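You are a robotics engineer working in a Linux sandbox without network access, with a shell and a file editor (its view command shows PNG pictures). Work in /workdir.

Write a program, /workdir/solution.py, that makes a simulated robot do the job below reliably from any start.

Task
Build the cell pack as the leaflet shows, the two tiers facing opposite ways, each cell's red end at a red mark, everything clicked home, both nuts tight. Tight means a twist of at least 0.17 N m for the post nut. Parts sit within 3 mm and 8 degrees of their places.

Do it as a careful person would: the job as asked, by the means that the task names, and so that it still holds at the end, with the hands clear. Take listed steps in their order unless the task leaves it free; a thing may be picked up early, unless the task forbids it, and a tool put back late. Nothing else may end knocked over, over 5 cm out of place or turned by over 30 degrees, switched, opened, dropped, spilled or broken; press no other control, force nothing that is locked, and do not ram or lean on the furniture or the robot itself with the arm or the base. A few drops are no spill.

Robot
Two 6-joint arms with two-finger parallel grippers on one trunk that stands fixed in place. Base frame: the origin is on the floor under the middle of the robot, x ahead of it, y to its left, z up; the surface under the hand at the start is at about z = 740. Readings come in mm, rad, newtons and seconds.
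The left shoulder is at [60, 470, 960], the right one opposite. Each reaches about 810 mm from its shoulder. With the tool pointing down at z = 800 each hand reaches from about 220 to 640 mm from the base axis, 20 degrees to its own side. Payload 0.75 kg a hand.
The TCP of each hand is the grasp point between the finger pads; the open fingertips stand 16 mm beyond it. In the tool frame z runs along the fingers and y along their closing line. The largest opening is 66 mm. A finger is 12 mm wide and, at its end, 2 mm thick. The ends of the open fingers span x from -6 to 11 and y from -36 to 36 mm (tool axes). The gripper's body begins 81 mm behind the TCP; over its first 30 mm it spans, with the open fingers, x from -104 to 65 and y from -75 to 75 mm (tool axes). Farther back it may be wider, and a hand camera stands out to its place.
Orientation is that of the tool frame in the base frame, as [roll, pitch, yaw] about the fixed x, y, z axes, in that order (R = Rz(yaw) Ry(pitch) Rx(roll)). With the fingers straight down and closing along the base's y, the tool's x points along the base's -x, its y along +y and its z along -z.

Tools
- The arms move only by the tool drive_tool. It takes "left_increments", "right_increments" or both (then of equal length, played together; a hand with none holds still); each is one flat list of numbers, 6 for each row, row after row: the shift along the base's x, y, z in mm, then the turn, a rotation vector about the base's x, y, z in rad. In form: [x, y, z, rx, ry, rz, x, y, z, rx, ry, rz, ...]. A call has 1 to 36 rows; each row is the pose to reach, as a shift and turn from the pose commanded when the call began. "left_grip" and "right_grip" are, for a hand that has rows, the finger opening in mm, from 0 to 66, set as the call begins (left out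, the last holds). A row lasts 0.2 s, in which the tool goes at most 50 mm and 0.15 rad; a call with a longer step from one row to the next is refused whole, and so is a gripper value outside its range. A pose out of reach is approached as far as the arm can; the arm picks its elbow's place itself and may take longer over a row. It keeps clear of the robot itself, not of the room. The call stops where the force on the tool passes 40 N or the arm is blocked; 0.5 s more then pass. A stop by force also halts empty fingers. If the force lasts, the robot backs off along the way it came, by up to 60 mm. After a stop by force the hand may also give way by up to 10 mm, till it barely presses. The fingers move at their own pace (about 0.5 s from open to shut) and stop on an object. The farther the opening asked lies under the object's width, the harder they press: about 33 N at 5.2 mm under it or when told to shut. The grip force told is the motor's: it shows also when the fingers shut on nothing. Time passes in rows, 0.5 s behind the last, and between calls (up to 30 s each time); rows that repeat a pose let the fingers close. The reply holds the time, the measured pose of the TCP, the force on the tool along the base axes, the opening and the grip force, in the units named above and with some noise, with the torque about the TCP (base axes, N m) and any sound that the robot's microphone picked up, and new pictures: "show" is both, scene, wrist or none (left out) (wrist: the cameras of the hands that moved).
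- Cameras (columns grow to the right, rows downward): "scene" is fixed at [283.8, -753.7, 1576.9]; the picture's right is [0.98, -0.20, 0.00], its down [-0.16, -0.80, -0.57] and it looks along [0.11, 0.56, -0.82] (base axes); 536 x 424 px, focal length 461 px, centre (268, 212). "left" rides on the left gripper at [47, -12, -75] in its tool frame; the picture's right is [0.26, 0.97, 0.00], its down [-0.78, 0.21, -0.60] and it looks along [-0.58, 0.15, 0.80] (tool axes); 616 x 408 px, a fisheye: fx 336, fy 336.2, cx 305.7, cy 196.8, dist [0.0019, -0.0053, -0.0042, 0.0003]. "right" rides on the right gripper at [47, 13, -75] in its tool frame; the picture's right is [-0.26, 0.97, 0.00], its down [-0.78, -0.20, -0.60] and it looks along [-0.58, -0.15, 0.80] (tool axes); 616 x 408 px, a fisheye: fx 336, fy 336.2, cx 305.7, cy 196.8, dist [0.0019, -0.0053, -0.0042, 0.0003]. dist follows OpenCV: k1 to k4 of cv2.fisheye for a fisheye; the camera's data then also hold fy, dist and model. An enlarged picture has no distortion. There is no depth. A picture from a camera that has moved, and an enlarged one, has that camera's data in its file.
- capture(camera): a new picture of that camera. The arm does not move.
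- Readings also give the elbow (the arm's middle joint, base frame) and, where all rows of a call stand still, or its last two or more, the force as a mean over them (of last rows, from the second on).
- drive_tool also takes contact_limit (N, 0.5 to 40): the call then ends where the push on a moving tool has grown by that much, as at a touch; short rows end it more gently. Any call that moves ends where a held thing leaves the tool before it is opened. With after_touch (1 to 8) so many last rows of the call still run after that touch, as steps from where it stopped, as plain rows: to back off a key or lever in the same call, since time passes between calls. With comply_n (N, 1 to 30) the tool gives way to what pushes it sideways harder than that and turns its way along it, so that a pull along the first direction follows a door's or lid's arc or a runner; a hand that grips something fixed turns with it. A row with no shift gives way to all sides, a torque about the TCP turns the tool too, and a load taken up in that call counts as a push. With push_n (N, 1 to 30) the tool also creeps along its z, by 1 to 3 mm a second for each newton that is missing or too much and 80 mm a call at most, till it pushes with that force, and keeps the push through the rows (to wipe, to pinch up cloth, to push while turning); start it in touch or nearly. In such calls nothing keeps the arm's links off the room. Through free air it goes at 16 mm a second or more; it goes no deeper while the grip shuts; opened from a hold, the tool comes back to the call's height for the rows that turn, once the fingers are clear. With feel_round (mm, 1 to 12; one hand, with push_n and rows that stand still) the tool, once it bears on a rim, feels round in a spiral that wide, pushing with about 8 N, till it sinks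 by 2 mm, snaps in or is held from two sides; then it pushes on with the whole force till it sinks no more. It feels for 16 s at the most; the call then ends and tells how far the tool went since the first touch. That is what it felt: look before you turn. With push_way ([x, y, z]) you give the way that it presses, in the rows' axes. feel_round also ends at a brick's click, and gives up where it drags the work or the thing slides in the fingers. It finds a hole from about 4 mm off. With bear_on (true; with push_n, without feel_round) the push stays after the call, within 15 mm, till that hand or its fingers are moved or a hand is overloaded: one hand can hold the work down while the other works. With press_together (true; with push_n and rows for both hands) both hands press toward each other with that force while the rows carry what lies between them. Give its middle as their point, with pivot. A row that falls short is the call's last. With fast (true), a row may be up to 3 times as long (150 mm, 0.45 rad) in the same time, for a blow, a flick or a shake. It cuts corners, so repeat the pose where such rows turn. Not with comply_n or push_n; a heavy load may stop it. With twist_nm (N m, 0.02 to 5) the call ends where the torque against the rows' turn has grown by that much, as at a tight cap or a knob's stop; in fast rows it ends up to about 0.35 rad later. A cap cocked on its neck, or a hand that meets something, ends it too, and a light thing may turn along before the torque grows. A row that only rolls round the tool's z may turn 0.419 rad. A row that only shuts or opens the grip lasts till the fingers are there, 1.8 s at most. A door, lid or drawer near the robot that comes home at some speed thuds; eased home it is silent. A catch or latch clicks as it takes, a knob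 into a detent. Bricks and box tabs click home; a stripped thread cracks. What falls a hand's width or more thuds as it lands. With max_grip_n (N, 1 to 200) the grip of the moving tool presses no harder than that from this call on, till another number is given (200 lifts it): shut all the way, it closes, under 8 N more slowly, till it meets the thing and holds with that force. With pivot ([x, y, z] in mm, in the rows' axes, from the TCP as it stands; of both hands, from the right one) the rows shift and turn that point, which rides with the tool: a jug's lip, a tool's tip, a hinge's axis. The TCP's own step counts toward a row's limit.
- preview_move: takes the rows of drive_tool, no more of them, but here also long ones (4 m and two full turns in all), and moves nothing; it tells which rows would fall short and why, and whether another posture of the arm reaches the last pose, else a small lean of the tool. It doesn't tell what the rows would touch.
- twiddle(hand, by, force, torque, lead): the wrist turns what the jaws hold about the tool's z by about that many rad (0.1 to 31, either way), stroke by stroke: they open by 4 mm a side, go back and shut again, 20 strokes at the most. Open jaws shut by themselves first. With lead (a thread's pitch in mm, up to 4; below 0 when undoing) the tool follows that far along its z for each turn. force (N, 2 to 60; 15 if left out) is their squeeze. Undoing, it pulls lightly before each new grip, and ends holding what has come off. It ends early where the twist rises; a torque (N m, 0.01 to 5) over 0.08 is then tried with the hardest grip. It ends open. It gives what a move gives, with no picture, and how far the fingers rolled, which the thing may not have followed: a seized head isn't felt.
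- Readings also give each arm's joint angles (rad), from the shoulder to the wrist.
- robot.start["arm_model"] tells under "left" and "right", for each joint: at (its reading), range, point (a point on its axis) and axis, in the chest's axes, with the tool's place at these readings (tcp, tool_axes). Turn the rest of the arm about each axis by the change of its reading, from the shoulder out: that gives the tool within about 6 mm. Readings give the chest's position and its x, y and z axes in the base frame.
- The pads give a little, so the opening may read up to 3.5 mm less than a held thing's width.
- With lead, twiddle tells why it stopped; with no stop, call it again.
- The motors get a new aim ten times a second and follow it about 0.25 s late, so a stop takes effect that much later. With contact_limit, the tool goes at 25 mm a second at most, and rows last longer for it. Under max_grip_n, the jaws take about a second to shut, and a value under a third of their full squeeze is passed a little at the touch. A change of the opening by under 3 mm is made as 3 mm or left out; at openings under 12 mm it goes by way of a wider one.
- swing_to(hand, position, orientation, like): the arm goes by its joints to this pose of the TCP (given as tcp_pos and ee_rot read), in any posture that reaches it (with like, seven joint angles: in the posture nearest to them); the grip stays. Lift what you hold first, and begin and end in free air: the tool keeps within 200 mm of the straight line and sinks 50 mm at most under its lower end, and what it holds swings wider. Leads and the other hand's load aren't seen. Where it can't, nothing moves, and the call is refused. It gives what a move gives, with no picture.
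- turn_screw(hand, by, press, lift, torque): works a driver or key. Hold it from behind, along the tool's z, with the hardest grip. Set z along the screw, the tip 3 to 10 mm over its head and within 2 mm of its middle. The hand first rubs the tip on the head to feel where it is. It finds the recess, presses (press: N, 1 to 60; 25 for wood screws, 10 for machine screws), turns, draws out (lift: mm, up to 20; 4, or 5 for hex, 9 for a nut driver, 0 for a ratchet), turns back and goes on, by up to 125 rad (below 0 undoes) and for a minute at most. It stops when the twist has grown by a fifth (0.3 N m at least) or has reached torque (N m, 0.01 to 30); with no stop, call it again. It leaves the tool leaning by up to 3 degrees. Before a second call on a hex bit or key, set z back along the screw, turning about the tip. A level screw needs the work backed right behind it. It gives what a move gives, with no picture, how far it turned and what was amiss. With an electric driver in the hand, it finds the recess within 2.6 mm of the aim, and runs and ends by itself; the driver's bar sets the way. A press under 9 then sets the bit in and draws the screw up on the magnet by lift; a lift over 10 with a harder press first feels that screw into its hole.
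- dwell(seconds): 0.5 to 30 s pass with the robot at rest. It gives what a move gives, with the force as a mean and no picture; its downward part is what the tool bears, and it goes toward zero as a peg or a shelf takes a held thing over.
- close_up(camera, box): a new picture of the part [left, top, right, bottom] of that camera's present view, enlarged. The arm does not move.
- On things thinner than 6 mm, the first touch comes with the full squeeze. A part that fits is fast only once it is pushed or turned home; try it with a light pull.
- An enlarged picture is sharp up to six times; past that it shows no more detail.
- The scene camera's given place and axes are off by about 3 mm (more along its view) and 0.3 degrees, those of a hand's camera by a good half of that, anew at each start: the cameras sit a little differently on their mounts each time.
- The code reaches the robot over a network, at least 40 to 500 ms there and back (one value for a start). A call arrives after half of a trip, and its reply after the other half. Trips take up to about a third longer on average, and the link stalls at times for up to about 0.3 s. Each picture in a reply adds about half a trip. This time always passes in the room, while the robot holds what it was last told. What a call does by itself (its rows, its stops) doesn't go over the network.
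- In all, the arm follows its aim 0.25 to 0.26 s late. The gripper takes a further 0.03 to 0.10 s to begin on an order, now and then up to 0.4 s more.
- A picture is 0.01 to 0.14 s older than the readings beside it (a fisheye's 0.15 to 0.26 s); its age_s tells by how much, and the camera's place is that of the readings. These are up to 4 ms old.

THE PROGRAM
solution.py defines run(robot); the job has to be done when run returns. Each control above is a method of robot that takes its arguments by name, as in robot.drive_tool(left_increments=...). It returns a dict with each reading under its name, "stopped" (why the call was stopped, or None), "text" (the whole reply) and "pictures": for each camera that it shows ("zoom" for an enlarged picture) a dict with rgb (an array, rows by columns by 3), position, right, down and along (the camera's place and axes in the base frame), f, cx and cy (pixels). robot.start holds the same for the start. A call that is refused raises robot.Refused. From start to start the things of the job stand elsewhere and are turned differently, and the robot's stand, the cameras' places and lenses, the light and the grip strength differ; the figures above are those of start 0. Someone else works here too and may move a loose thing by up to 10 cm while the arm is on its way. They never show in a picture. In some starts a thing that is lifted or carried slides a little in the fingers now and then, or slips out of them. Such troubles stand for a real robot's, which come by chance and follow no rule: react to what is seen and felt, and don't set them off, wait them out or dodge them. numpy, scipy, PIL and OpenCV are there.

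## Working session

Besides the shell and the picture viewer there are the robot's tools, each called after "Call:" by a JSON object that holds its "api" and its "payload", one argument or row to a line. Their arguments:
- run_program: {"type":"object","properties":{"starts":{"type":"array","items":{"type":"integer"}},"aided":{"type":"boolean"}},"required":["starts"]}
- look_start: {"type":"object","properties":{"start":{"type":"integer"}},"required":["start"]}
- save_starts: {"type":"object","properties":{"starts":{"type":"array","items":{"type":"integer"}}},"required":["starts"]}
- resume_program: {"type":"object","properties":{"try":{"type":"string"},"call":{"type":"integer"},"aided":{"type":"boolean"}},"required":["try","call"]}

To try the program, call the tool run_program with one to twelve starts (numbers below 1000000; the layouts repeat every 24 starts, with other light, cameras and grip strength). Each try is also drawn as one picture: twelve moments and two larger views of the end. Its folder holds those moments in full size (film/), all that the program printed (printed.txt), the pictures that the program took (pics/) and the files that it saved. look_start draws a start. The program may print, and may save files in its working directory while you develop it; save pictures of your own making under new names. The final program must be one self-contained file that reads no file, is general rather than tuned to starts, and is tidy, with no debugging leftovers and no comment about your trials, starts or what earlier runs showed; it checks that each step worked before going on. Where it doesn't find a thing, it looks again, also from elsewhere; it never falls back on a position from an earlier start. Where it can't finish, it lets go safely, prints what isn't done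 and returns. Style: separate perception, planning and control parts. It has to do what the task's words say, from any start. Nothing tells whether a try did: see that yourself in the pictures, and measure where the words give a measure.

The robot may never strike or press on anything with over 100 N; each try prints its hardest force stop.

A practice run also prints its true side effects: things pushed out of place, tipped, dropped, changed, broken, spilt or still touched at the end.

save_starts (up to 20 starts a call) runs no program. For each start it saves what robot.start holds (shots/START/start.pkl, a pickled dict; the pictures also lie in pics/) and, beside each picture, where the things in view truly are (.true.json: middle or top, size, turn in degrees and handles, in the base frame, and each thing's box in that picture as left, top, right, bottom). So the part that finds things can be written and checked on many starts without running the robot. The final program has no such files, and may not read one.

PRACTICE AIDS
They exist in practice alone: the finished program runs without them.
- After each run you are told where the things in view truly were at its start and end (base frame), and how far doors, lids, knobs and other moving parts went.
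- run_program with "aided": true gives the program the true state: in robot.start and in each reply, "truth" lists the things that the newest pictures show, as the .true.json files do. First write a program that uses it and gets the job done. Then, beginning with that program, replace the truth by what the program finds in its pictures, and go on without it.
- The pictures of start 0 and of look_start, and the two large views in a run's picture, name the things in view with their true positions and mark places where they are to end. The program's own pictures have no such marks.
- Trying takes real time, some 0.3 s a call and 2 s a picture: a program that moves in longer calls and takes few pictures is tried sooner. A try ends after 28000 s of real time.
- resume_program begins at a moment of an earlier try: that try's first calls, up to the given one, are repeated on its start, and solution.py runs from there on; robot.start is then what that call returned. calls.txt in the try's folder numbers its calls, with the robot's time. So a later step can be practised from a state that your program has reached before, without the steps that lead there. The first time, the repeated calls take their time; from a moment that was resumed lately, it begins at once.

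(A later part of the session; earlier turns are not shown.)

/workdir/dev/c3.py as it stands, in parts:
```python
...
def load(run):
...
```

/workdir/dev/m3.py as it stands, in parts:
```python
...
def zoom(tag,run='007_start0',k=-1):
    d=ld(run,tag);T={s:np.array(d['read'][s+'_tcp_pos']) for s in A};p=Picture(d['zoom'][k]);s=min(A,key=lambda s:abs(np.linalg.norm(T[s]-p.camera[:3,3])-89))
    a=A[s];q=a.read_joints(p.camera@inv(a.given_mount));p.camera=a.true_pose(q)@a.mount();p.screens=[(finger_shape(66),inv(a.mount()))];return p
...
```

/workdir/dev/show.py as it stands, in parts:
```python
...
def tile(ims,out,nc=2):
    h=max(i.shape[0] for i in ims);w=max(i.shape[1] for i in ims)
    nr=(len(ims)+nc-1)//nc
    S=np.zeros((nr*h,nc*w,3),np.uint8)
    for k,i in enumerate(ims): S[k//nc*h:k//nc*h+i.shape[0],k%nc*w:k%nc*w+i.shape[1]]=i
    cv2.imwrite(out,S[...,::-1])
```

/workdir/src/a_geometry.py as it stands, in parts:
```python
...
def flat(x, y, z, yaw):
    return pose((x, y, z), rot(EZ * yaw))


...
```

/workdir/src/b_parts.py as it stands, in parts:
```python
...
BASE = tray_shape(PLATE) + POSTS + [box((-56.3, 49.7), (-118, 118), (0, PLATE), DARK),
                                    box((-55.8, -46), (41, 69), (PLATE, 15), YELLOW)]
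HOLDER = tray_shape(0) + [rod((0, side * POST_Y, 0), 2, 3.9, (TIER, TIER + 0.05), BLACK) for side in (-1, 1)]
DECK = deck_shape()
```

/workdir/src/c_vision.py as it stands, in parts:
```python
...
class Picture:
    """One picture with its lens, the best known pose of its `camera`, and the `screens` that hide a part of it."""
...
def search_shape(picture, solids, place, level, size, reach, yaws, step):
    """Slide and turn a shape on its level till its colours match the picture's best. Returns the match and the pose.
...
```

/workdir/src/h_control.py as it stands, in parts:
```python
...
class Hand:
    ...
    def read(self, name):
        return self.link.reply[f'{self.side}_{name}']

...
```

```bash
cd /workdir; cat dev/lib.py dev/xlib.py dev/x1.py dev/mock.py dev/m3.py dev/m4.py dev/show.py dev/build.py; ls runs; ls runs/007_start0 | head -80
```

```text
import sys,glob;sys.path.insert(0,'/workdir/dev')
from show import *
for f in sorted(glob.glob('/workdir/src/*.py')): exec(compile(open(f).read(),f,'exec'))
np.set_printoptions(precision=2,suppress=True,linewidth=160)
_s=open('/workdir/dev/fitmodel.py').read();exec(_s[_s.index('def overlay'):])
def repic(d,arm=None,gap=66):
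    p=Picture.__new__(Picture);p.__dict__.update(d);p._channels=None;p.screens=[(finger_shape(gap),inv(arm.mount()))] if arm else []
    return p
def load_x1(run):
    LOG,SAVE,E,P=pickle.load(open(f'/workdir/runs/{run}/x1.pkl','rb'));A={};pics=[]
    for s in E: A[s]=Arm(s,E[s][1]);A[s].errors=E[s][0]
    for s,q,g,d in SAVE:
        if s in A: p=repic(d,A[s],g);p.camera=A[s].true_pose(p.q)@A[s].mount();pics.append(p)
    return A,pics,P
def topview(pics,frame,xs,ys,z,step):
    X,Y=np.meshgrid(np.arange(xs[1],xs[0],-step),np.arange(ys[1],ys[0],-step),indexing='ij');W=apply(frame,np.stack([X,Y,0*X+z],-1))
    out=np.zeros(X.shape+(3,),np.uint8);best=np.zeros(X.shape)
    for p in pics:
        px=p.pixels(W);d=p.camera[:3,3]-W;r=np.linalg.norm(d,axis=-1);sc=(d[...,2]/r)**4/r*p.clear(px)*p.focal[0]
        m=sc>best;out[m]=p.sample(px,p.rgb)[m];best[m]=sc[m]
    for x in range(int(np.ceil(xs[0]/50))*50,int(xs[1]),50): cv2.putText(out,str(x),(0,int((xs[1]-x)/step)+4),0,.4,(255,0,255));out[int((xs[1]-x)/step),::6]=(255,0,255)
    for y in range(int(np.ceil(ys[0]/50))*50,int(ys[1]),50): cv2.putText(out,str(y),(int((ys[1]-y)/step),10),0,.4,(255,0,255));out[::6,min(int((ys[1]-y)/step),out.shape[1]-1)]=(255,0,255)
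    return out
import pickle,time
def turn_of(yaw,tilt=0,towards=0):
    return rot(np.array([np.sin(towards),-np.cos(towards),0])*tilt)@rot(EZ*yaw)@DOWN
BODY=np.vstack([corners((-104,65),(-75,75),(-81,-130)),corners((-6,11),(-36,36),(16,))])
def view_tool(arm,target,turn,dist,lean=24*DEG):
    cam=arm.given_mount[:3,3];sight=unit(np.array([-np.sin(lean),-cam[1]/150,np.cos(lean)]))
    return pose(target-turn@(cam+dist*sight),turn)
def plan_view(arm,target,turn,dist):
    c=[]
    for t in np.arange(0,61,6)*DEG:
        for a in np.arange(0,360,30)*DEG:
            T=view_tool(arm,target,rot(np.array([np.sin(a),-np.cos(a),0])*t)@turn,dist);P=apply(T,BODY)
            if P[:,2].min()>845 and P[:,0].max()<665:
                s=arm.slack(arm.joints(T,1))
                if s>.03: c.append((t-min(s,.2)*.3,T))
        if c: return min(c,key=lambda x:x[0])[1]
def glide(h,q1,pace=1.):
    q0=h.q;T=h.arm.read_pose(np.linspace(q0,q1,11));st=np.array([between(a,b) for a,b in zip(T,T[1:])])
    n=int(max(np.linalg.norm(st[:,:3],axis=1).max()/38,np.linalg.norm(st[:,3:],axis=1).max()/.13)*10/pace)+1
    s=np.r_[np.arange(1,n)/n,1-.45/n,1-.12/n,1]
    return q0+s[:,None]*(q1-q0)
import pickle,time
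def turn_of(yaw,tilt=0,towards=0):
    return rot(np.array([np.sin(towards),-np.cos(towards),0])*tilt)@rot(EZ*yaw)@DOWN
BODY=np.vstack([corners((-104,65),(-75,75),(-81,-130)),corners((-6,11),(-36,36),(16,))])
def view_tool(arm,target,turn,dist,lean=24*DEG):
    cam=arm.given_mount[:3,3];sight=unit(np.array([-np.sin(lean),-cam[1]/150,np.cos(lean)]))
    return pose(target-turn@(cam+dist*sight),turn)
def plan_view(arm,target,turn,dist):
    c=[]
    for t in np.arange(0,61,6)*DEG:
        for a in np.arange(0,360,30)*DEG:
            T=view_tool(arm,target,rot(np.array([np.sin(a),-np.cos(a),0])*t)@turn,dist);P=apply(T,BODY)
            if P[:,2].min()>845 and P[:,0].max()<665:
                s=arm.slack(arm.joints(T,1))
                if s>.03: c.append((t-min(s,.2)*.3,T))
        if c: return min(c,key=lambda x:x[0])[1]
def glide(h,q1,pace=1.):
    q0=h.q;T=h.arm.read_pose(np.linspace(q0,q1,11));st=np.array([between(a,b) for a,b in zip(T,T[1:])])
    n=int(max(np.linalg.norm(st[:,:3],axis=1).max()/38,np.linalg.norm(st[:,3:],axis=1).max()/.13)*10/pace)+1
    s=np.r_[np.arange(1,n)/n,1-.45/n,1-.12/n,1]
    return q0+s[:,None]*(q1-q0)
def run(robot):
    link=Link(robot);H={s:Hand(link,s) for s in('left','right')};cal=Calibration([h.arm for h in H.values()]);LOG=[];SAVE=[]
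    for h in H.values():
        oc=h.command
        def cmd(aims,h=h,oc=oc,**k):
            r=oc(aims,**k);LOG.append((h.side,TAG[0],link.reply['t'],h.aim.copy(),h.q,h.lead.copy(),h.read('force'),link.reply['stopped']));return r
        h.command=cmd
    TAG=['go'];P={};PARK={s:H[s].arm.joints(pose((330,H[s].arm.sign*480,980),DOWN)) for s in H}
    for s,h in H.items(): h.follow(glide(h,PARK[s]))
    O={'base':(BASE,750,776.6,0),'holder':(HOLDER,750,772.6,np.pi),'deck':(DECK,758,764,0)}
    def sight(h,pic,names,reach):
        for n in names:
            S,z,lv,yaw=O[n];pl=cal.places[P[n]]
            px=pic.pixels(pl[:3,3])
            if not pic.inside(px,10) or np.linalg.norm(pl[:3,3]-pic.camera[:3,3])>450: continue
            m,g=search_shape(pic,S,pl,lv,(70,125),(reach,reach),np.arange(-1,2)*3*DEG,1.5)
            f=fit_shape([pic],S,g,[10,10,10,.07,.07,.07],reach=4);f=fit_shape([pic],S,f.place,[10,10,10,.07,.07,.07],reach=2)
            ok=f.share>.62 and f.count>60
            if ok: cal.add_sighting(h.arm,pic.q,pic.camera,f,P[n])
            out.write(f'{h.side} {n} m {m:.2f} share {f.share:.2f} {f.count} innov {between(pl,f.place)*[1,1,1,57,57,57]}\n')
        cal.solve(2)
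    out=open('log.txt','w');np.set_printoptions(precision=2,suppress=True,linewidth=160)
    for s,h in H.items():
        sg=h.arm.sign;own='holder' if sg>0 else 'deck'
        h.follow(glide(h,h.arm.joints(pose((330,sg*110,1000),turn_of(0,18*DEG)))),grip=66)
        pic=h.picture();SAVE.append((s,h.q,h.gap,pic))
        cam=pic.camera;scr=pic.screens;pic.camera=h.arm.mount();pic.screens=[]
        f=fit_shape([pic],fingertip_shape(h.gap),np.eye(4),[2,2,2,.004,.004,.004],reach=4,spacing=4)
        cal.add_sighting(h.arm,None,pic.camera,f,None);pic.camera=cam;pic.screens=scr;out.write(f'fingers {f.share:.2f} {f.place[:3,3]}\n')
        for n in('base',own):
            S,z,lv,yaw=O[n]
            if n not in P:
                m,p=search_shape(pic,S,flat(550,0,z,yaw),lv,(70,125),(120,520),[0],3);P[n]=cal.add_place(p);out.write(f'found {n} {m:.2f} {p[:3,3]}\n')
            if n=='base': pic.screens=scr+[(BASE,inv(cam)@cal.places[P[n]])]
        pic.screens=scr
        sight(h,pic,('base',own),35)
        for n,yaw,tilt,tow,d in ((own,0,0,0,210),(own,70,20,90,170),(own,-70,25,-90,170),(own,0,35,0,200),('base',-50,30,-60,190),('base',30,20,-60,200),('base',-100,25,-90,170)):
            T=plan_view(h.arm,cal.places[P[n]][:3,3]+[0,sg*30*(n=='base'),15],turn_of(sg*yaw*DEG,tilt*DEG,sg*tow*DEG),d)
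            if T is None: T=plan_view(h.arm,cal.places[P[n]][:3,3]+[0,sg*60*(n=='base'),15],turn_of(sg*yaw*DEG,tilt*DEG,sg*tow*DEG),300)
            if T is None: out.write('no view\n');continue
            h.follow(glide(h,h.arm.joints(T)));pic=h.picture();SAVE.append((s,h.q,h.gap,pic));sight(h,pic,('base',own),24)
        # servo test
        rng=np.random.default_rng(0)
        for p,R in(((470,sg*90,880),turn_of(0,20*DEG)),((330,sg*300,860),turn_of(1.))):
            for k in range(6):
                T=pose(np.array(p)+rng.uniform(-8,8,3)*[1,1,.3],R)
                TAG[0]='go'
                if k%3==0: h.follow(glide(h,h.arm.joints(shift(z=30)@T)))
                TAG[0]='approach';h.follow(glide(h,h.arm.joints(T),.5),rest=1);TAG[0]='settle';e=[]
                for it in range(5):
                    e.append(np.linalg.norm(apply(h.tool,TIP)-apply(T,TIP)));h.settle(T,0.0,1)
                out.write(f'servo {np.array(e)} lead {(h.lead*1e3).round().astype(int).tolist()}\n')
        TAG[0]='go';h.follow(glide(h,PARK[s]))
    for n in P: out.write(f'{n} {cal.places[P[n]][:3,3]} {heading(cal.places[P[n]][:,0])/DEG:.2f}\n')
    out.write(f'misses {np.sort(cal.solve(1))}\n')
    for h in H.values(): out.write(f'{h.arm.errors/ERROR_SIZES}\n')
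    # press test on the deck's block
    h=H['right'];D=cal.places[P['deck']];T=pose(apply(D,(0,0,BLOCK_TOP)),DOWN)@shift(*-TIP)
    h.follow(glide(h,h.arm.joints(shift(z=60)@T)),grip=0);h.follow(glide(h,h.arm.joints(shift(z=8)@T),.4));h.settle(shift(z=4)@T);h.follow(glide(h,h.arm.joints(shift(z=-2)@T),.1))
    a0=h.aim.copy();tq=h.arm.torques(h.q,-EZ);out.write(f'tq {tq}\n');TAG[0]='press'
    for F in (0,2,4,6,9,12,15,20,25,30,20,10,0):
        h.command([a0+F*tq/np.array([80,80,80,10,10,10])]*3)
        out.write(f'F {F} f {h.read("mean force") if "right_mean force" in link.reply else h.read("force")} tq {h.read("wrist_torque")} off {between(T,h.tool)*[1,1,1,57,57,57]} e {(h.aim-h.q)*1e3} {link.reply["stopped"]}\n')
        if F in(0,15,30): SAVE.append(('press%d'%F,h.q,h.gap,h.picture()))
        if link.reply['stopped']: break
    TAG[0]='go';h.follow(glide(h,h.arm.joints(shift(z=60)@T)))
    pickle.dump((LOG,[(a,b,c,{k:v for k,v in p.__dict__.items() if k not in('screens','_channels','arm')}) for a,b,c,p in SAVE],{s:(h.arm.errors,h.arm.given_mount) for s,h in H.items()},{n:cal.places[i] for n,i in P.items()}),open('x1.pkl','wb'));out.close()
# kinematic stand-in for the robot, only to catch python errors
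import sys,pickle,numpy as np,runpy
from scipy.spatial.transform import Rotation as Rot
class Mock:
    class Refused(Exception): pass
    def __init__(s,n=0):
        s.start=pickle.load(open(f'/workdir/shots/{n}/start.pkl','rb'));s.r=dict(s.start);s.r['stopped']=None;s.r['text']='';s.n=0;s.M={}
        for h in('left','right'):
            p=s.start['pictures'][h];R,t=s.T(h);s.M[h]=(R.T@np.array([p['right'],p['down'],p['along']]).T,R.T@(p['position']-t))
    def T(s,h): return Rot.from_euler('xyz',s.r[h+'_ee_rot']).as_matrix(),np.array(s.r[h+'_tcp_pos'])
    def pic(s,h):
        p=dict(s.start['pictures'][h])
        if h=='scene': return p
        R,t=s.T(h);A=R@s.M[h][0];p.update(position=t+R@s.M[h][1],right=A[:,0],down=A[:,1],along=A[:,2]);return p
    def drive_tool(s,**k):
        s.n+=1;s.r['pictures']={}
        for h in('left','right'):
            if h+'_increments' in k:
                r=np.reshape(k[h+'_increments'],(-1,6));d=np.diff(np.vstack([np.zeros(6),r]),axis=0);assert len(r)<=36 and np.isfinite(r).all()
                assert np.linalg.norm(d[:,:3],axis=1).max()<=50
                Q=Rot.from_rotvec(np.vstack([np.zeros(3),r[:,3:]]));assert (Q[1:]*Q[:-1].inv()).magnitude().max()<=.15
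                R,t=s.T(h);s.r[h+'_tcp_pos']=list(t+r[-1,:3]);s.r[h+'_ee_rot']=list((Rot.from_rotvec(r[-1,3:])*Rot.from_matrix(R)).as_euler('xyz'));s.r['t']+=.5+.2*len(r)
                if h+'_grip' in k: s.r[h+'_finger_gap']=k[h+'_grip']
                s.r['pictures'][h]=s.pic(h)
        return dict(s.r)
    def close_up(s,camera,box): return {'pictures':{'zoom':s.pic(camera)},'text':'','stopped':None}
    def capture(s,camera): return {'pictures':{camera:s.pic(camera)},'text':'','stopped':None}
    def dwell(s,**k): return dict(s.r)
    twiddle=swing_to=dwell
if __name__=='__main__':
    import os;os.makedirs('/tmp/mock',exist_ok=True);os.chdir('/tmp/mock');m=Mock();runpy.run_path('/workdir/solution.py')['run'](m);print('mock ok',m.n,m.r['t'])
exec(open('/workdir/dev/lib.py').read())
A,pics,P=load_x1('012_start0')
def zoom(tag,run='007_start0',k=-1):
    d=ld(run,tag);T={s:np.array(d['read'][s+'_tcp_pos']) for s in A};p=Picture(d['zoom'][k]);s=min(A,key=lambda s:abs(np.linalg.norm(T[s]-p.camera[:3,3])-89))
    a=A[s];q=a.read_joints(p.camera@inv(a.given_mount));p.camera=a.true_pose(q)@a.mount();p.screens=[(finger_shape(66),inv(a.mount()))];return p
def build(p,k):
    if k=='fuse': return [box(around(0,p['ft']),around(0,p['fw']),(0,p['fh']),YELLOW,.4)]+[box((-.45,.45),(s*p['b0'],s*p['b1']),(-p['bl'],0),STEEL) for s in(-1,1)]
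    if k=='plug': return [box(around(0,p['pt']),around(0,p['pw']),(0,p['ph']),RED,.6),box(around(0,p['nt']),around(0,p['nw']),(-p['nl'],.0),YELLOW,.2)]
    if k=='nut': return [rod((0,0,0),2,p['hr'],(0,p['hh']),BRASS),rod((0,0,0),2,p['nr'],(p['hh'],p['nh']),BRASS),rod((0,0,0),2,p['or'],(p['nh'],p['nh']+.05),BLACK)]
    if k=='cell': return [rod((0,0,0),0,p['cr'],(-p['cl']/2,p['cl']/2-p['rl']),TEAL),rod((0,0,0),0,p['cr'],(p['cl']/2-p['rl'],p['cl']/2),RED)]
par=dict(ft=9,fw=29,fh=22,b0=4.5,b1=12.5,bl=12.5,pt=12,pw=20,ph=20,nt=8,nw=15.5,nl=9,hr=7,hh=7,nr=11,nh=17,cr=9.15,cl=65,rl=16);par['or']=3.1
if __name__=='__main__':
  V=[];B=P['base'];SIDE=spin(EY*np.pi/2)
  for k,tags,xy,z,T in (('fuse','y0 y1 y2',(-80,-185),4.5,SIDE),('plug','p0 p1 p2',(-78,138),6,SIDE),('nut','n0 n1',(-125,-93),0,np.eye(4)),('cell','e0',(-150,-288),9.15,np.eye(4))):
    for t in tags.split():
        p=zoom(t);S=build(par,k)
        m,g=search_shape(p,S,B@shift(*xy,z)@T,750+8,(35,35),(25,25),np.arange(36)*10*DEG if k!='nut' else [0],1)
        f=fit_shape([p],S,g,[3,3,1,.02,.02,.2],reach=3,spacing=6);V.append([p,f.place,k,[]]);print(t,'%.2f %.2f'%(m,f.share),(inv(B)@f.place)[:3,3])
  for r in(1.5,.8): par=bundle(build,par,list(par),V,reach0=r,sig=1,pp=(30,30,300,1e4,1e4,1e3))
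  print([round((inv(B)@v[1])[2,3],1) for v in V])
  tile([cv2.resize(overlay(v[0],build(par,v[2]),v[1]),(400,400),interpolation=cv2.INTER_AREA) for v in V],'v/a.png',3)
exec(open('/workdir/dev/m3.py').read().split("if __name__")[0])
par.update(ft=8.8,fh=21.7,bl=12,pt=10,pw=16,ph=18,nt=7,nw=12,nl=8,hr=6.8,hh=8,cw=24,cL=82,ch=40,sx=10,sy=32,sh=14,ux=12,uy=19,gx=8,gy=3.5,gh=4)
b0=build
def build(p,k):
    if k=='cover': return [box(around(0,p['cw']),around(0,p['cL']),(0,p['ch']),(120,130,150))]
    if k=='stand': return [box(around(0,p['sx']),around(0,p['sy']),(0,p['sh']),DARK)]
    if k=='ustand': return [box(around(0,p['ux']),around(0,p['uy']),(0,p['sh']),DARK)]
    if k=='peg': return [box(around(0,p['gx']),around(0,p['gy']),(0,p['gh']),DARK)]
    return b0(p,k)
V=[];B=P['base'];SIDE=spin(EY*np.pi/2)
for k,tags,xy,z,T in (('fuse','y0 y1 y2',(-80,-185),4.5,SIDE),('plug','p0 p1 p2',(-78,138),5,SIDE),('cell','e0',(-150,-213),9.15,np.eye(4))):
    for t in tags.split():
        p=zoom(t);S=build(par,k);F=[]
        for y0 in (0,180):
            m,g=search_shape(p,S,B@shift(*xy,z)@T,750+8,(35,35),(25,25),(y0+np.arange(18)*10)*DEG,1)
            F.append(fit_shape([p],S,g,[3,3,1,.02,.02,.2],reach=3,spacing=6))
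        f=max(F,key=lambda f:f.share);V.append([p,f.place,k,[]])
for t in('s0','s1'):
    p=zoom(t)
    for k,y in(('stand',50),('ustand',-20)):
        S=build(par,k);m,g=search_shape(p,S,B@shift(-172,y,0),760,(15,25),(9,9),[0],1);f=fit_shape([p],S,g,[3,3,.5,.01,.01,.02],reach=2.5);V.append([p,f.place,k,[]])
p=zoom('e0')
for xy in((-126,-165.5),(-175,-184.5),(-126,-241.5)):
    S=build(par,'peg');m,g=search_shape(p,S,B@shift(*xy,0),753,(8,8),(6,6),[0],.5);f=fit_shape([p],S,g,[3,3,.5,.01,.01,.02],reach=1);V.append([p,f.place,'peg',[]])
free=[k for k in par if k not in('hr','hh','nr','nh','or','cw','cL','ch')]
for r in(1.5,.8): par=bundle(build,par,free,V,reach0=r,sig=1,pp=(30,30,300,1e4,1e4,1e3))
for v in V[6:]: print(v[2],(inv(B)@v[1])[:3,3],end='; ')
ims=[cv2.resize(overlay(v[0],build(par,v[2]),v[1]),(300,300),interpolation=cv2.INTER_AREA) for v in V[1:13]]
tile(ims,'v/a.png',4)
ims=[]
for t in('c0','c1','c2'):
    p=zoom(t);im=p.rgb.astype(float);ims.append(np.clip((im-np.percentile(im,15))*255/(np.percentile(im,97)-np.percentile(im,15))*.8+30,0,255).astype(np.uint8))
tile(ims,'v/b.png',3)
import pickle,cv2,numpy as np
def ld(run,tag): return pickle.load(open(f'/workdir/runs/{run}/view_{tag}.pkl','rb'))
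def tile(ims,out,nc=2):
    h=max(i.shape[0] for i in ims);w=max(i.shape[1] for i in ims)
    nr=(len(ims)+nc-1)//nc
    S=np.zeros((nr*h,nc*w,3),np.uint8)
    for k,i in enumerate(ims): S[k//nc*h:k//nc*h+i.shape[0],k%nc*w:k%nc*w+i.shape[1]]=i
    cv2.imwrite(out,S[...,::-1])
import sys,glob
parts=[open(f).read() for f in sorted(glob.glob('/workdir/src/*.py'))]
parts+=['\n\n'+open(f).read() for f in sys.argv[1:]]
open('/workdir/solution.py','w').write(''.join(parts))
003_start0
004_start0
005_start0
006_start0
007_start0
008_start0
009_start0
009_start5
010_start0
011_start0
011_start16
012_start0
012_start16
013_start0
014_start7
calls.txt
film
film.png
fingers.pkl
pics
printed.txt
solution.py
view_c0.pkl
view_c1.pkl
view_c2.pkl
view_e0.pkl
view_g0.pkl
view_n0.pkl
view_n1.pkl
view_p0.pkl
view_p1.pkl
view_p2.pkl
view_s0.pkl
view_s1.pkl
view_y0.pkl
view_y1.pkl
view_y2.pkl
```

View /workdir/start0/pics/000_scene.png

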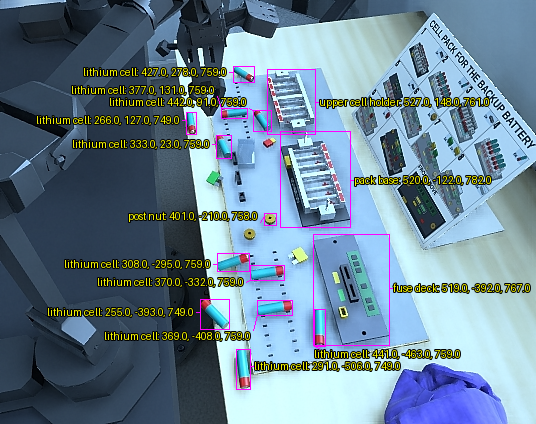

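```bash
cd /workdir; ls v | head -50; ls runs/003_start0/pics runs/004_start0/pics runs/005_start0/pics runs/006_start0/pics | head -120; cat runs/003_start0/calls.txt | head -20
```

```text
a.png
b.png
c.png
sheet0.png
sheet1.png
sheet2.png
sheet3.png
runs/003_start0/pics:
002_right.png
003_zoom.png
008_right.png

runs/006_start0/pics:
000_left.json
000_left.png
000_right.json
000_right.png
000_scene.json
000_scene.png
005_right.json
005_right.png
006_zoom.json
006_zoom.png
010_right.json
010_right.png
011_zoom.json
011_zoom.png
015_right.json
015_right.png
016_zoom.json
016_zoom.png
020_right.json
020_right.png
021_zoom.json
021_zoom.png
025_right.json
025_right.png
026_zoom.json
026_zoom.png
030_right.json
030_right.png
031_zoom.json
031_zoom.png
035_right.json
035_right.png
036_zoom.json
036_zoom.png
040_right.json
040_right.png
041_zoom.json
041_zoom.png
045_right.json
045_right.png
046_zoom.json
046_zoom.png
050_right.json
050_right.png
051_zoom.json
051_zoom.png
055_right.json
055_right.png
056_zoom.json
056_zoom.png
061_left.json
061_left.png
063_zoom.json
063_zoom.png
066_left.json
066_left.png
068_zoom.json
068_zoom.png
071_left.json
071_left.png
073_zoom.json
073_zoom.png
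076_left.json
076_left.png
078_zoom.json
078_zoom.png
1 2.1 s drive_tool
2 4.5 s drive_tool
3 5.1 s close_up
4 7.1 s drive_tool
5 8.8 s drive_tool
6 10.8 s drive_tool
7 12.8 s drive_tool
8 15.7 s drive_tool
9 18.5 s drive_toolls: cannot access 'runs/004_start0/pics': No such file or directory
ls: cannot access 'runs/005_start0/pics': No such file or directory
```

View /workdir/v/b.png

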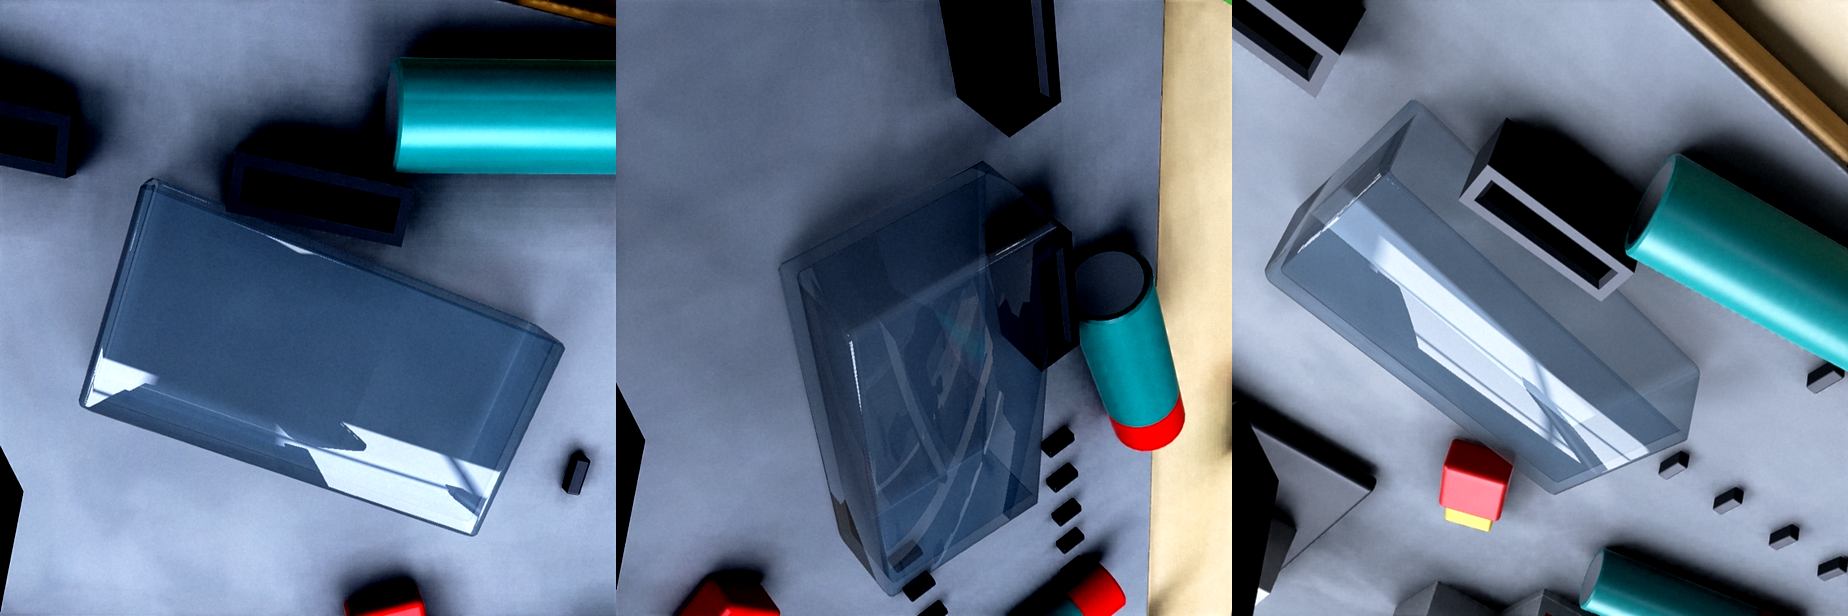

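```bash
cd /workdir; cat > dev/t0.py <<'E'
import cv2,glob,numpy as np,sys
sys.path.insert(0,'dev')
from show import tile
fs=sorted(glob.glob('runs/006_start0/pics/*zoom.png'))
print(len(fs))
ims=[]
for f in fs:
    im=cv2.imread(f)[...,::-1].copy();s=380/max(im.shape[:2]);im=cv2.resize(im,None,fx=s,fy=s,interpolation=cv2.INTER_AREA);cv2.putText(im,f.split('/')[-1][:3],(5,20),0,.6,(255,0,255),2);ims.append(im)
tile(ims,'v/a.png',4)
E
python3 dev/t0.py
```

```text
15
```

View /workdir/v/a.png

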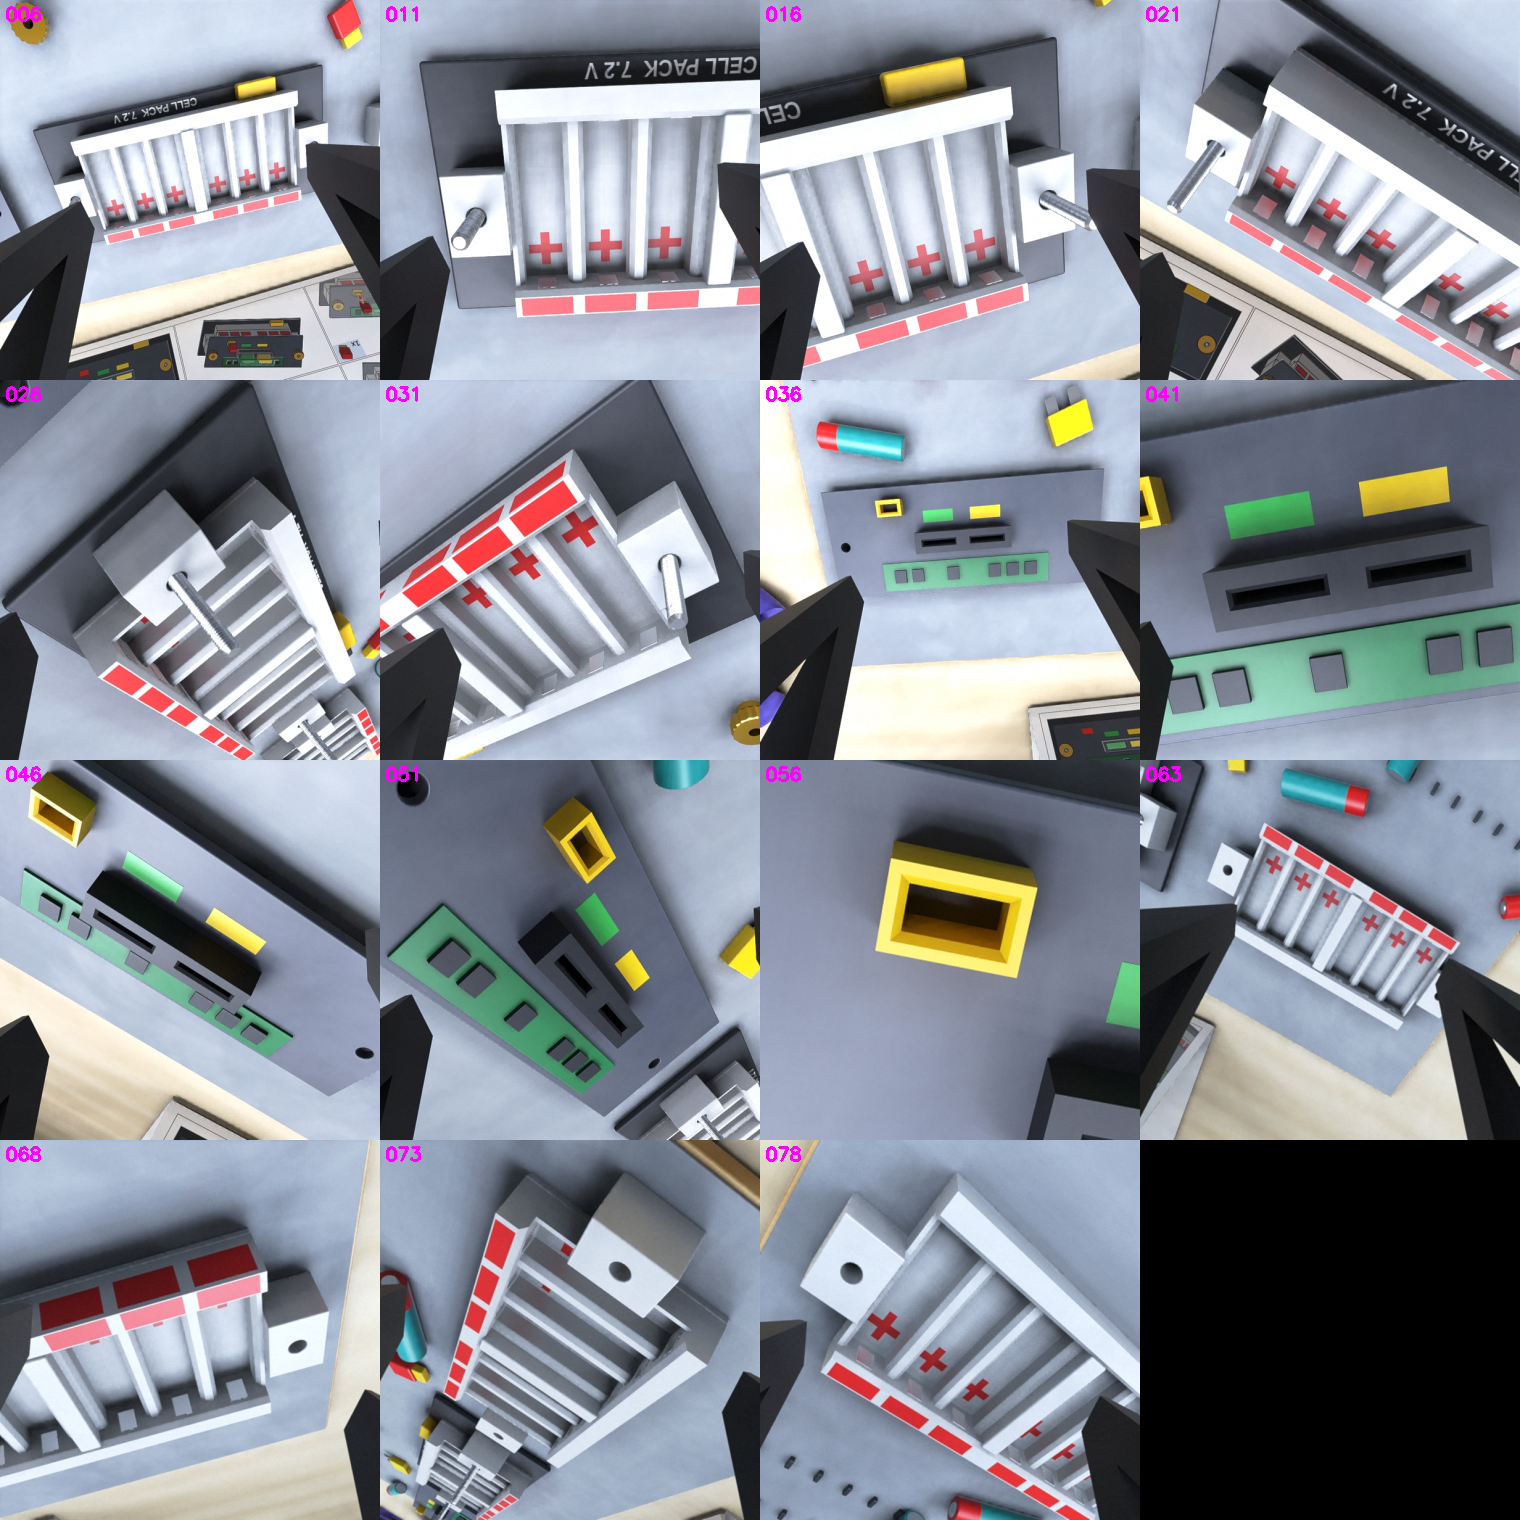

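```bash
cd /workdir
cat > dev/t1.py <<'E'
exec(open('/workdir/dev/lib.py').read())
import json,time
for n in range(24):
    s=pickle.load(open(f'shots/{n}/start.pkl','rb'));p=Picture(s['pictures']['scene'])
    T={}
    for f in glob.glob(f'shots/{n}/pics/*.true.json'):
        d=json.load(open(f));d=d if isinstance(d,list) else d.get('things',d)
        for t in d: T[t['name']]=t
    if n==0: print(T['pack base'])
    out=f'{n:2d} '
    t0=time.time()
    for name,S,z,lv,yaw in(('pack base',BASE,750,776,0),('upper cell holder',HOLDER,750,772,np.pi),('fuse deck',DECK,758,764,0)):
        m,g=search_shape(p,S,flat(550,0,z,yaw),lv,(70,125),(120,560),[0],3)
        if name in T:
            c=np.array(T[name].get('middle',T[name].get('centre')))
            out+=f'| {m:.2f} {c[:2].round()} err {(g[:2,3]-c[:2]).round()} '
        else: out+=f'| {m:.2f} ? {g[:2,3]}'
    print(out,'%.1f'%(time.time()-t0),np.round(s['left_tcp_pos']),np.round(s['right_tcp_pos']))
E
python3 dev/t1.py
```

```text
{'name': 'pack base', 'centre': [520.0, -122.0, 782.0], 'size': [236.0, 106.0, 64.0], 'yaw': -91.0, 'tilt': 0, 'foot_top_z': [750.0, 814.0], 'box': [29, 86, 201, 211]}
 0 | 0.24 [ 520. -122.] err [ 150. -361.] | 0.26 [527. 148.] err [ 131. -604.] | 0.10 [ 519. -392.] err [112. 713.]  0.1 [ 343.   86. 1012.] [ 308. -175. 1087.]
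 1 | 0.38 [527.  53.] err [128. -53.] | 0.35 [525. 323.] err [ 121. -323.] | 0.16 [ 534. -217.] err [-29. 691.]  0.1 [ 374.  185. 1004.] [ 391. -147.  966.]
 2 | 0.49 [ 526. -103.] err [ 3. -5.] | 0.43 [523. 167.] err [  87. -272.] | 0.66 [ 534. -373.] err [-5. -5.]  0.1 [ 281.   71. 1083.] [ 350. -230. 1056.]
 3 | 0.44 [524.  44.] err [5. 1.] | 0.47 [525. 314.] err [-2. -2.] | 0.66 [ 529. -226.] err [ 0. -2.]  0.1 [ 358.  216. 1064.] [ 323. -145. 1054.]
 4 | 0.43 [527. -54.] err [5. 6.] | 0.40 [534. 216.] err [1. 6.] | 0.73 [ 526. -324.] err [-3.  3.]  0.1 [ 339.  103. 1042.] [ 261. -126. 1078.]
 5 | 0.35 [528. -57.] err [7. 0.] | 0.27 [526. 213.] err [  93. -267.] | 0.21 [ 536. -327.] err [ 2. -3.]  0.1 [340. 100. 991.] [ 310. -172. 1062.]
 6 | 0.36 [571.  54.] err [6. 6.] | 0.55 [576. 323.] err [7. 4.] | 0.54 [ 571. -216.] err [3. 0.]  0.1 [ 435.  387. 1020.] [348. -67. 992.]
 7 | 0.21 [ 562. -100.] err [ -87. -461.] | 0.42 [565. 170.] err [ 3. -5.] | 0.38 [ 565. -370.] err [ 0. -2.]  0.1 [ 344.   85. 1007.] [ 363. -208. 1049.]
 8 | 0.38 [531. -44.] err [  7. 605.] | 0.35 [535. 226.] err [ -6. 335.] | 0.42 [ 534. -314.] err [ 1. -4.]  0.1 [332. 122. 999.] [ 308. -176. 1080.]
 9 | 0.36 [528. -42.] err [13.  9.] | 0.30 [526. 228.] err [ -96. -789.] | 0.59 [ 535. -312.] err [6. 3.]  0.1 [ 341.   98. 1032.] [ 350. -229. 1057.]
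10 | 0.42 [562.  50.] err [ -15. -347.] | 0.48 [565. 320.] err [-6.  4.] | 0.15 [ 565. -220.] err [-60. 544.]  0.1 [ 364.  206. 1055.] [ 338. -106. 1039.]
11 | 0.40 [565. -76.] err [9. 4.] | 0.34 [569. 194.] err [5. 1.] | 0.58 [ 567. -346.] err [ 4. -2.]  0.1 [ 350.   50. 1019.] [ 342. -241. 1062.]
12 | 0.65 [ 574. -103.] err [6. 7.] | 0.52 [577. 167.] err [0. 7.] | 0.64 [ 578. -373.] err [-1.  4.]  0.1 [347.  72. 999.] [ 364. -206. 1045.]
13 | 0.19 [ 576. -111.] err [-119.    6.] | 0.28 [578. 159.] err [-148. -720.] | 0.34 [ 580. -381.] err [-9.  0.]  0.1 [ 275.   91. 1075.] [ 403. -262.  990.]
14 | 0.35 [530.  34.] err [5. 5.] | 0.25 [534. 304.] err [ -62. -751.] | 0.46 [ 533. -236.] err [-1. -1.]  0.1 [ 378.  179. 1002.] [ 333. -120. 1016.]
15 | 0.46 [569. -14.] err [5. 2.] | 0.38 [568. 256.] err [ 0. -1.] | 0.73 [ 576. -284.] err [-2. -1.]  0.1 [ 270.  108. 1076.] [ 331. -125.  989.]
16 | 0.47 [ 579. -161.] err [-2. -1.] | 0.51 [585. 109.] err [-5. -4.] | 0.61 [ 579. -431.] err [-5. -4.]  0.1 [353.  24. 988.] [ 367. -396. 1060.]
17 | 0.22 [522. -70.] err [-83. 493.] | 0.36 [519. 200.] err [1. 4.] | 0.62 [ 530. -339.] err [-1.  3.]  0.1 [ 280.   76. 1060.] [ 404. -285. 1065.]
18 | 0.42 [516.  22.] err [  7. -10.] | 0.35 [524. 292.] err [  2. -16.] | 0.60 [ 515. -248.] err [-1. -7.]  0.1 [ 310.  170. 1048.] [ 273.  -99. 1082.]
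19 | 0.30 [527. -32.] err [8. 5.] | 0.38 [527. 238.] err [2. 5.] | 0.16 [ 533. -302.] err [5. 5.]  0.1 [ 336.  112. 1039.] [ 362. -210. 1046.]
20 | 0.41 [525. -58.] err [ 1. -2.] | 0.42 [523. 212.] err [-6. -8.] | 0.44 [ 534. -327.] err [-5. -6.]  0.1 [ 327.  138. 1055.] [ 325. -141. 1018.]
21 | 0.29 [524.  35.] err [5. 4.] | 0.36 [531. 305.] err [ -5. 208.] | 0.19 [ 523. -235.] err [0. 1.]  0.1 [ 313.  166. 1075.] [ 267. -113. 1077.]
22 | 0.47 [520. -80.] err [3. 2.] | 0.47 [530. 190.] err [-4. -1.] | 0.67 [ 517. -350.] err [-6. -4.]  0.1 [ 343.   91. 1039.] [ 346. -235. 1084.]
23 | 0.46 [576. -34.] err [10. 10.] | 0.37 [573. 236.] err [-110. -773.] | 0.48 [ 584. -304.] err [5. 4.]  0.1 [ 366.  202. 1007.] [ 271. -103. 1078.]
```

```bash
cd /workdir; cat dev/x3.py dev/j1.py; cat runs/014_start7/*.txt | head -40 | cut -c1-220; cat dev/fitmodel.py | sed -n '/def overlay/,$p'
```

```text
def run(robot):
    link=Link(robot);H={s:Hand(link,s) for s in('left','right')};LOG=[];out=open('log.txt','w');np.set_printoptions(precision=1,suppress=True,linewidth=160)
    PARK={s:H[s].arm.joints(pose((330,H[s].arm.sign*480,980),DOWN)) for s in H}
    for s,h in H.items(): h.follow(glide(h,PARK[s]));h.anchor()
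    rng=np.random.default_rng(1)
    for s,h in H.items():
        log=lambda tag:LOG.append((s,tag,link.reply['t'],h.aim.copy(),h.q,h.way.copy(),h.arm.loads(h.q)))
        for k in range(12):
            while 1:
                T=pose((rng.uniform(300,500),h.arm.sign*rng.uniform(-20,400),870),turn_of(rng.uniform(-1.5,1.5),rng.uniform(0,.6),rng.uniform(-1.5,1.5)))
                if h.arm.slack(h.arm.joints(shift(z=25)@T))>.1: break
            h.follow(glide(h,h.arm.joints(shift(z=25)@T)));log('transit')
            h.follow(h.arm.joints(np.array([shift(z=z)@T for z in(19,13,8,4,1.5,0)])));log('down');e=[];ez=[]
            share=(.6,.8,1.)[k%3]
            for it in range(8):
                d=apply(h.tool,TIP)-apply(T,TIP);e.append(np.hypot(*d[:2]));ez.append(d[2]);h.creep(T,TIP[None],share);log('creep')
            out.write(f'{s[0]} {share} {np.array(e)} z {ez[0]:.1f} {ez[-1]:.1f}\n')
        h.follow(glide(h,PARK[s]))
    pickle.dump(LOG,open('x3.pkl','wb'));out.close()
import sys;sys.path.insert(0,'/workdir/dev')
from base0 import *
from kin import Kin
np.set_printoptions(precision=3,suppress=True,linewidth=160)
rows=[]
for run in ('009_start0','009_start5'):
  st,log,G=pickle.load(open(f'/workdir/runs/{run}/calib.pkl','rb'))
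  for h in ('right','left'):
    K=Kin(st,h);E=[];T=[];Q=[];TM=[]
    for e in log:
        if e['h']!=h: continue
        r=e['r'];q=ik(h,np.array(r[h+'_tcp_pos']),Rm(r[h+'_ee_rot']));qc=ik(h,e['p'],e['R'])
        J=K.fk(q,True)[2].copy();J[:3]/=1000
        tau=J.T@np.r_[r[h+'_force'],r[h+'_wrist_torque']]
        E.append((qc-q)*SG[h]);T.append(tau*SG[h]);Q.append(q*SG[h])
    E,T,Q=map(np.array,(E,T,Q));rows.append((run,h,E,T,Q))
    print(run,h)
    for j in range(6):
        X=np.c_[T[:,j],np.ones(len(E))]
        if j==1: X=np.c_[X,np.sin(Q[:,1]+A1),np.sin(Q[:,1]+Q[:,2])]
        if j==2: X=np.c_[X,np.sin(Q[:,1]+Q[:,2])]
        c=np.linalg.lstsq(X,E[:,j],rcond=None)[0]
        print(j,'coef',c*1000,'res mrad %.1f'%(1000*np.std(E[:,j]-X@c)),'err pct',np.percentile(E[:,j],[2,20,50,80,98])*1000,'tau',np.percentile(T[:,j],[2,20,80,98]))
pickle.dump(rows,open('/workdir/dev/j1.pkl','wb'))
1 3.9 s drive_tool
2 4.8 s swing_to
3 7.8 s drive_tool
4 8.8 s swing_to
5 12.5 s drive_tool
6 14.5 s drive_tool
7 15.8 s drive_tool
8 16.9 s drive_tool
9 18.0 s drive_tool
10 19.2 s drive_tool
11 20.3 s drive_tool
12 21.5 s drive_tool
13 22.6 s drive_tool
14 23.9 s drive_tool
15 26.9 s drive_tool
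16 28.9 s drive_tool
17 30.0 s drive_tool
18 31.2 s drive_tool
19 32.4 s drive_tool
20 33.5 s drive_tool
21 34.7 s drive_tool
22 35.8 s drive_tool
23 37.0 s drive_tool
24 38.1 s drive_tool
25 40.4 s drive_tool
26 42.3 s drive_tool
27 43.5 s drive_tool
28 44.6 s drive_tool
29 45.7 s drive_tool
30 46.8 s drive_tool
31 48.0 s drive_tool
32 49.1 s drive_tool
33 50.3 s drive_tool
34 51.4 s drive_tool
35 53.8 s drive_tool
36 55.8 s drive_tool
37 56.9 s drive_tool
38 58.0 s drive_tool
39 59.1 s drive_tool
40 60.2 s drive_tool
def overlay(pic,solids,place,others=(),scale=1,spacing=3):
    im=cv2.resize(pic.rgb,None,fx=scale,fy=scale,interpolation=cv2.INTER_CUBIC) if scale!=1 else pic.rgb.copy()
    v=inv(pic.camera)
    pts,n,ch=visible_edges(pic,solids,v@place,[(s,v@p) for s,p in others],spacing)
    for u in (pic.project(apply(v@place,pts))+.5)*scale-.5:
        cv2.circle(im,tuple(np.round(u*16).astype(int)),10,(0,0,255),-1,cv2.LINE_AA,4)
    return im
def bundle(build,par,free,views,iters=6,reach0=2.5,sig=1.0,pp=(.1,.1,.1,1e3,1e3,1e3)):
    """views: list of [pic, place, kind, others]; optimises params and places"""
    par=dict(par);par0=dict(par)
    for it in range(iters):
        kinds={v[2] for v in views}
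        M={k:build(par,k) for k in kinds}
        D={}
        for k in kinds:
            E=np.concatenate([s.edges[:,:2] for s in M[k]])
            dd=[]
            for f in free:
                q=dict(par);q[f]+=0.01;M2=build(q,k);d=[]
                for s,s2 in zip(M[k],M2):
                    e=s.edges[:,:2].reshape(-1,3)
                    j=np.linalg.norm(e[:,None]-s2.points[None],axis=2).argmin(1)
                    d.append(((s2.points[j]-e)/0.01).reshape(-1,2,3))
                dd.append(np.concatenate(d))
            D[k]=(E,np.array(dd))
        N=len(free)+6*len(views);H=np.zeros((N,N));g=np.zeros(N);stats=[]
        for i,(pic,place,k,others) in enumerate(views):
            v=inv(pic.camera)
            pts,n,ch=visible_edges(pic,M[k],v@place,[(s,v@p) for s,p in others],5)
            W=apply(place,pts);px=pic.pixels(W)
            sc=pic.focal[0]/np.median(np.linalg.norm(apply(v,W),axis=1))
            lim=max(2.5,reach0*sc*0.65**it)
            off,cl,tint=match_edges(pic,px,n,ch,lim)
            rate=np.stack([((pic.pixels(W+0.01*e)-px)*n).sum(1) for e in np.eye(3)],1)/0.01
            E,dd=D[k];a=E[:,0];b=E[:,1]-a
            t=np.clip(((pts[:,None]-a)*b).sum(2)/(b*b).sum(1),0,1)
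            j=np.linalg.norm(a+t[...,None]*b-pts[:,None],axis=2).argmin(1);t=t[np.arange(len(j)),j]
            dp=(dd[:,j,0]*(1-t)[:,None]+dd[:,j,1]*t[:,None])@place[:3,:3].T
            J=np.zeros((len(pts),N));J[:,:len(free)]=(dp*rate).sum(2).T
            J[:,len(free)+6*i:len(free)+6*i+6]=np.hstack([rate,np.cross(W-place[:3,3],rate)])
            w=cl/(1+(off/max(1,lim/2))**2)**2
            H+=J.T@(J*w[:,None]);g+=J.T@(w*off);stats.append(np.mean((abs(off)<1.5)&(cl>0)))
        H[np.arange(N),np.arange(N)]+=np.r_[np.ones(len(free))/sig**2,np.tile(pp,len(views))]
        x=np.linalg.solve(H,g)
        for f,d in zip(free,x): par[f]+=d
        for i,v in enumerate(views): v[1]=nudge(v[1],x[len(free)+6*i:len(free)+6*i+6])
    print('inliers',np.array(stats))
    sd=np.sqrt(np.diag(np.linalg.inv(H)))
    print({f:(round(float(par[f]),2),round(float(s),2)) for f,s in zip(free,sd)})
    return par
```

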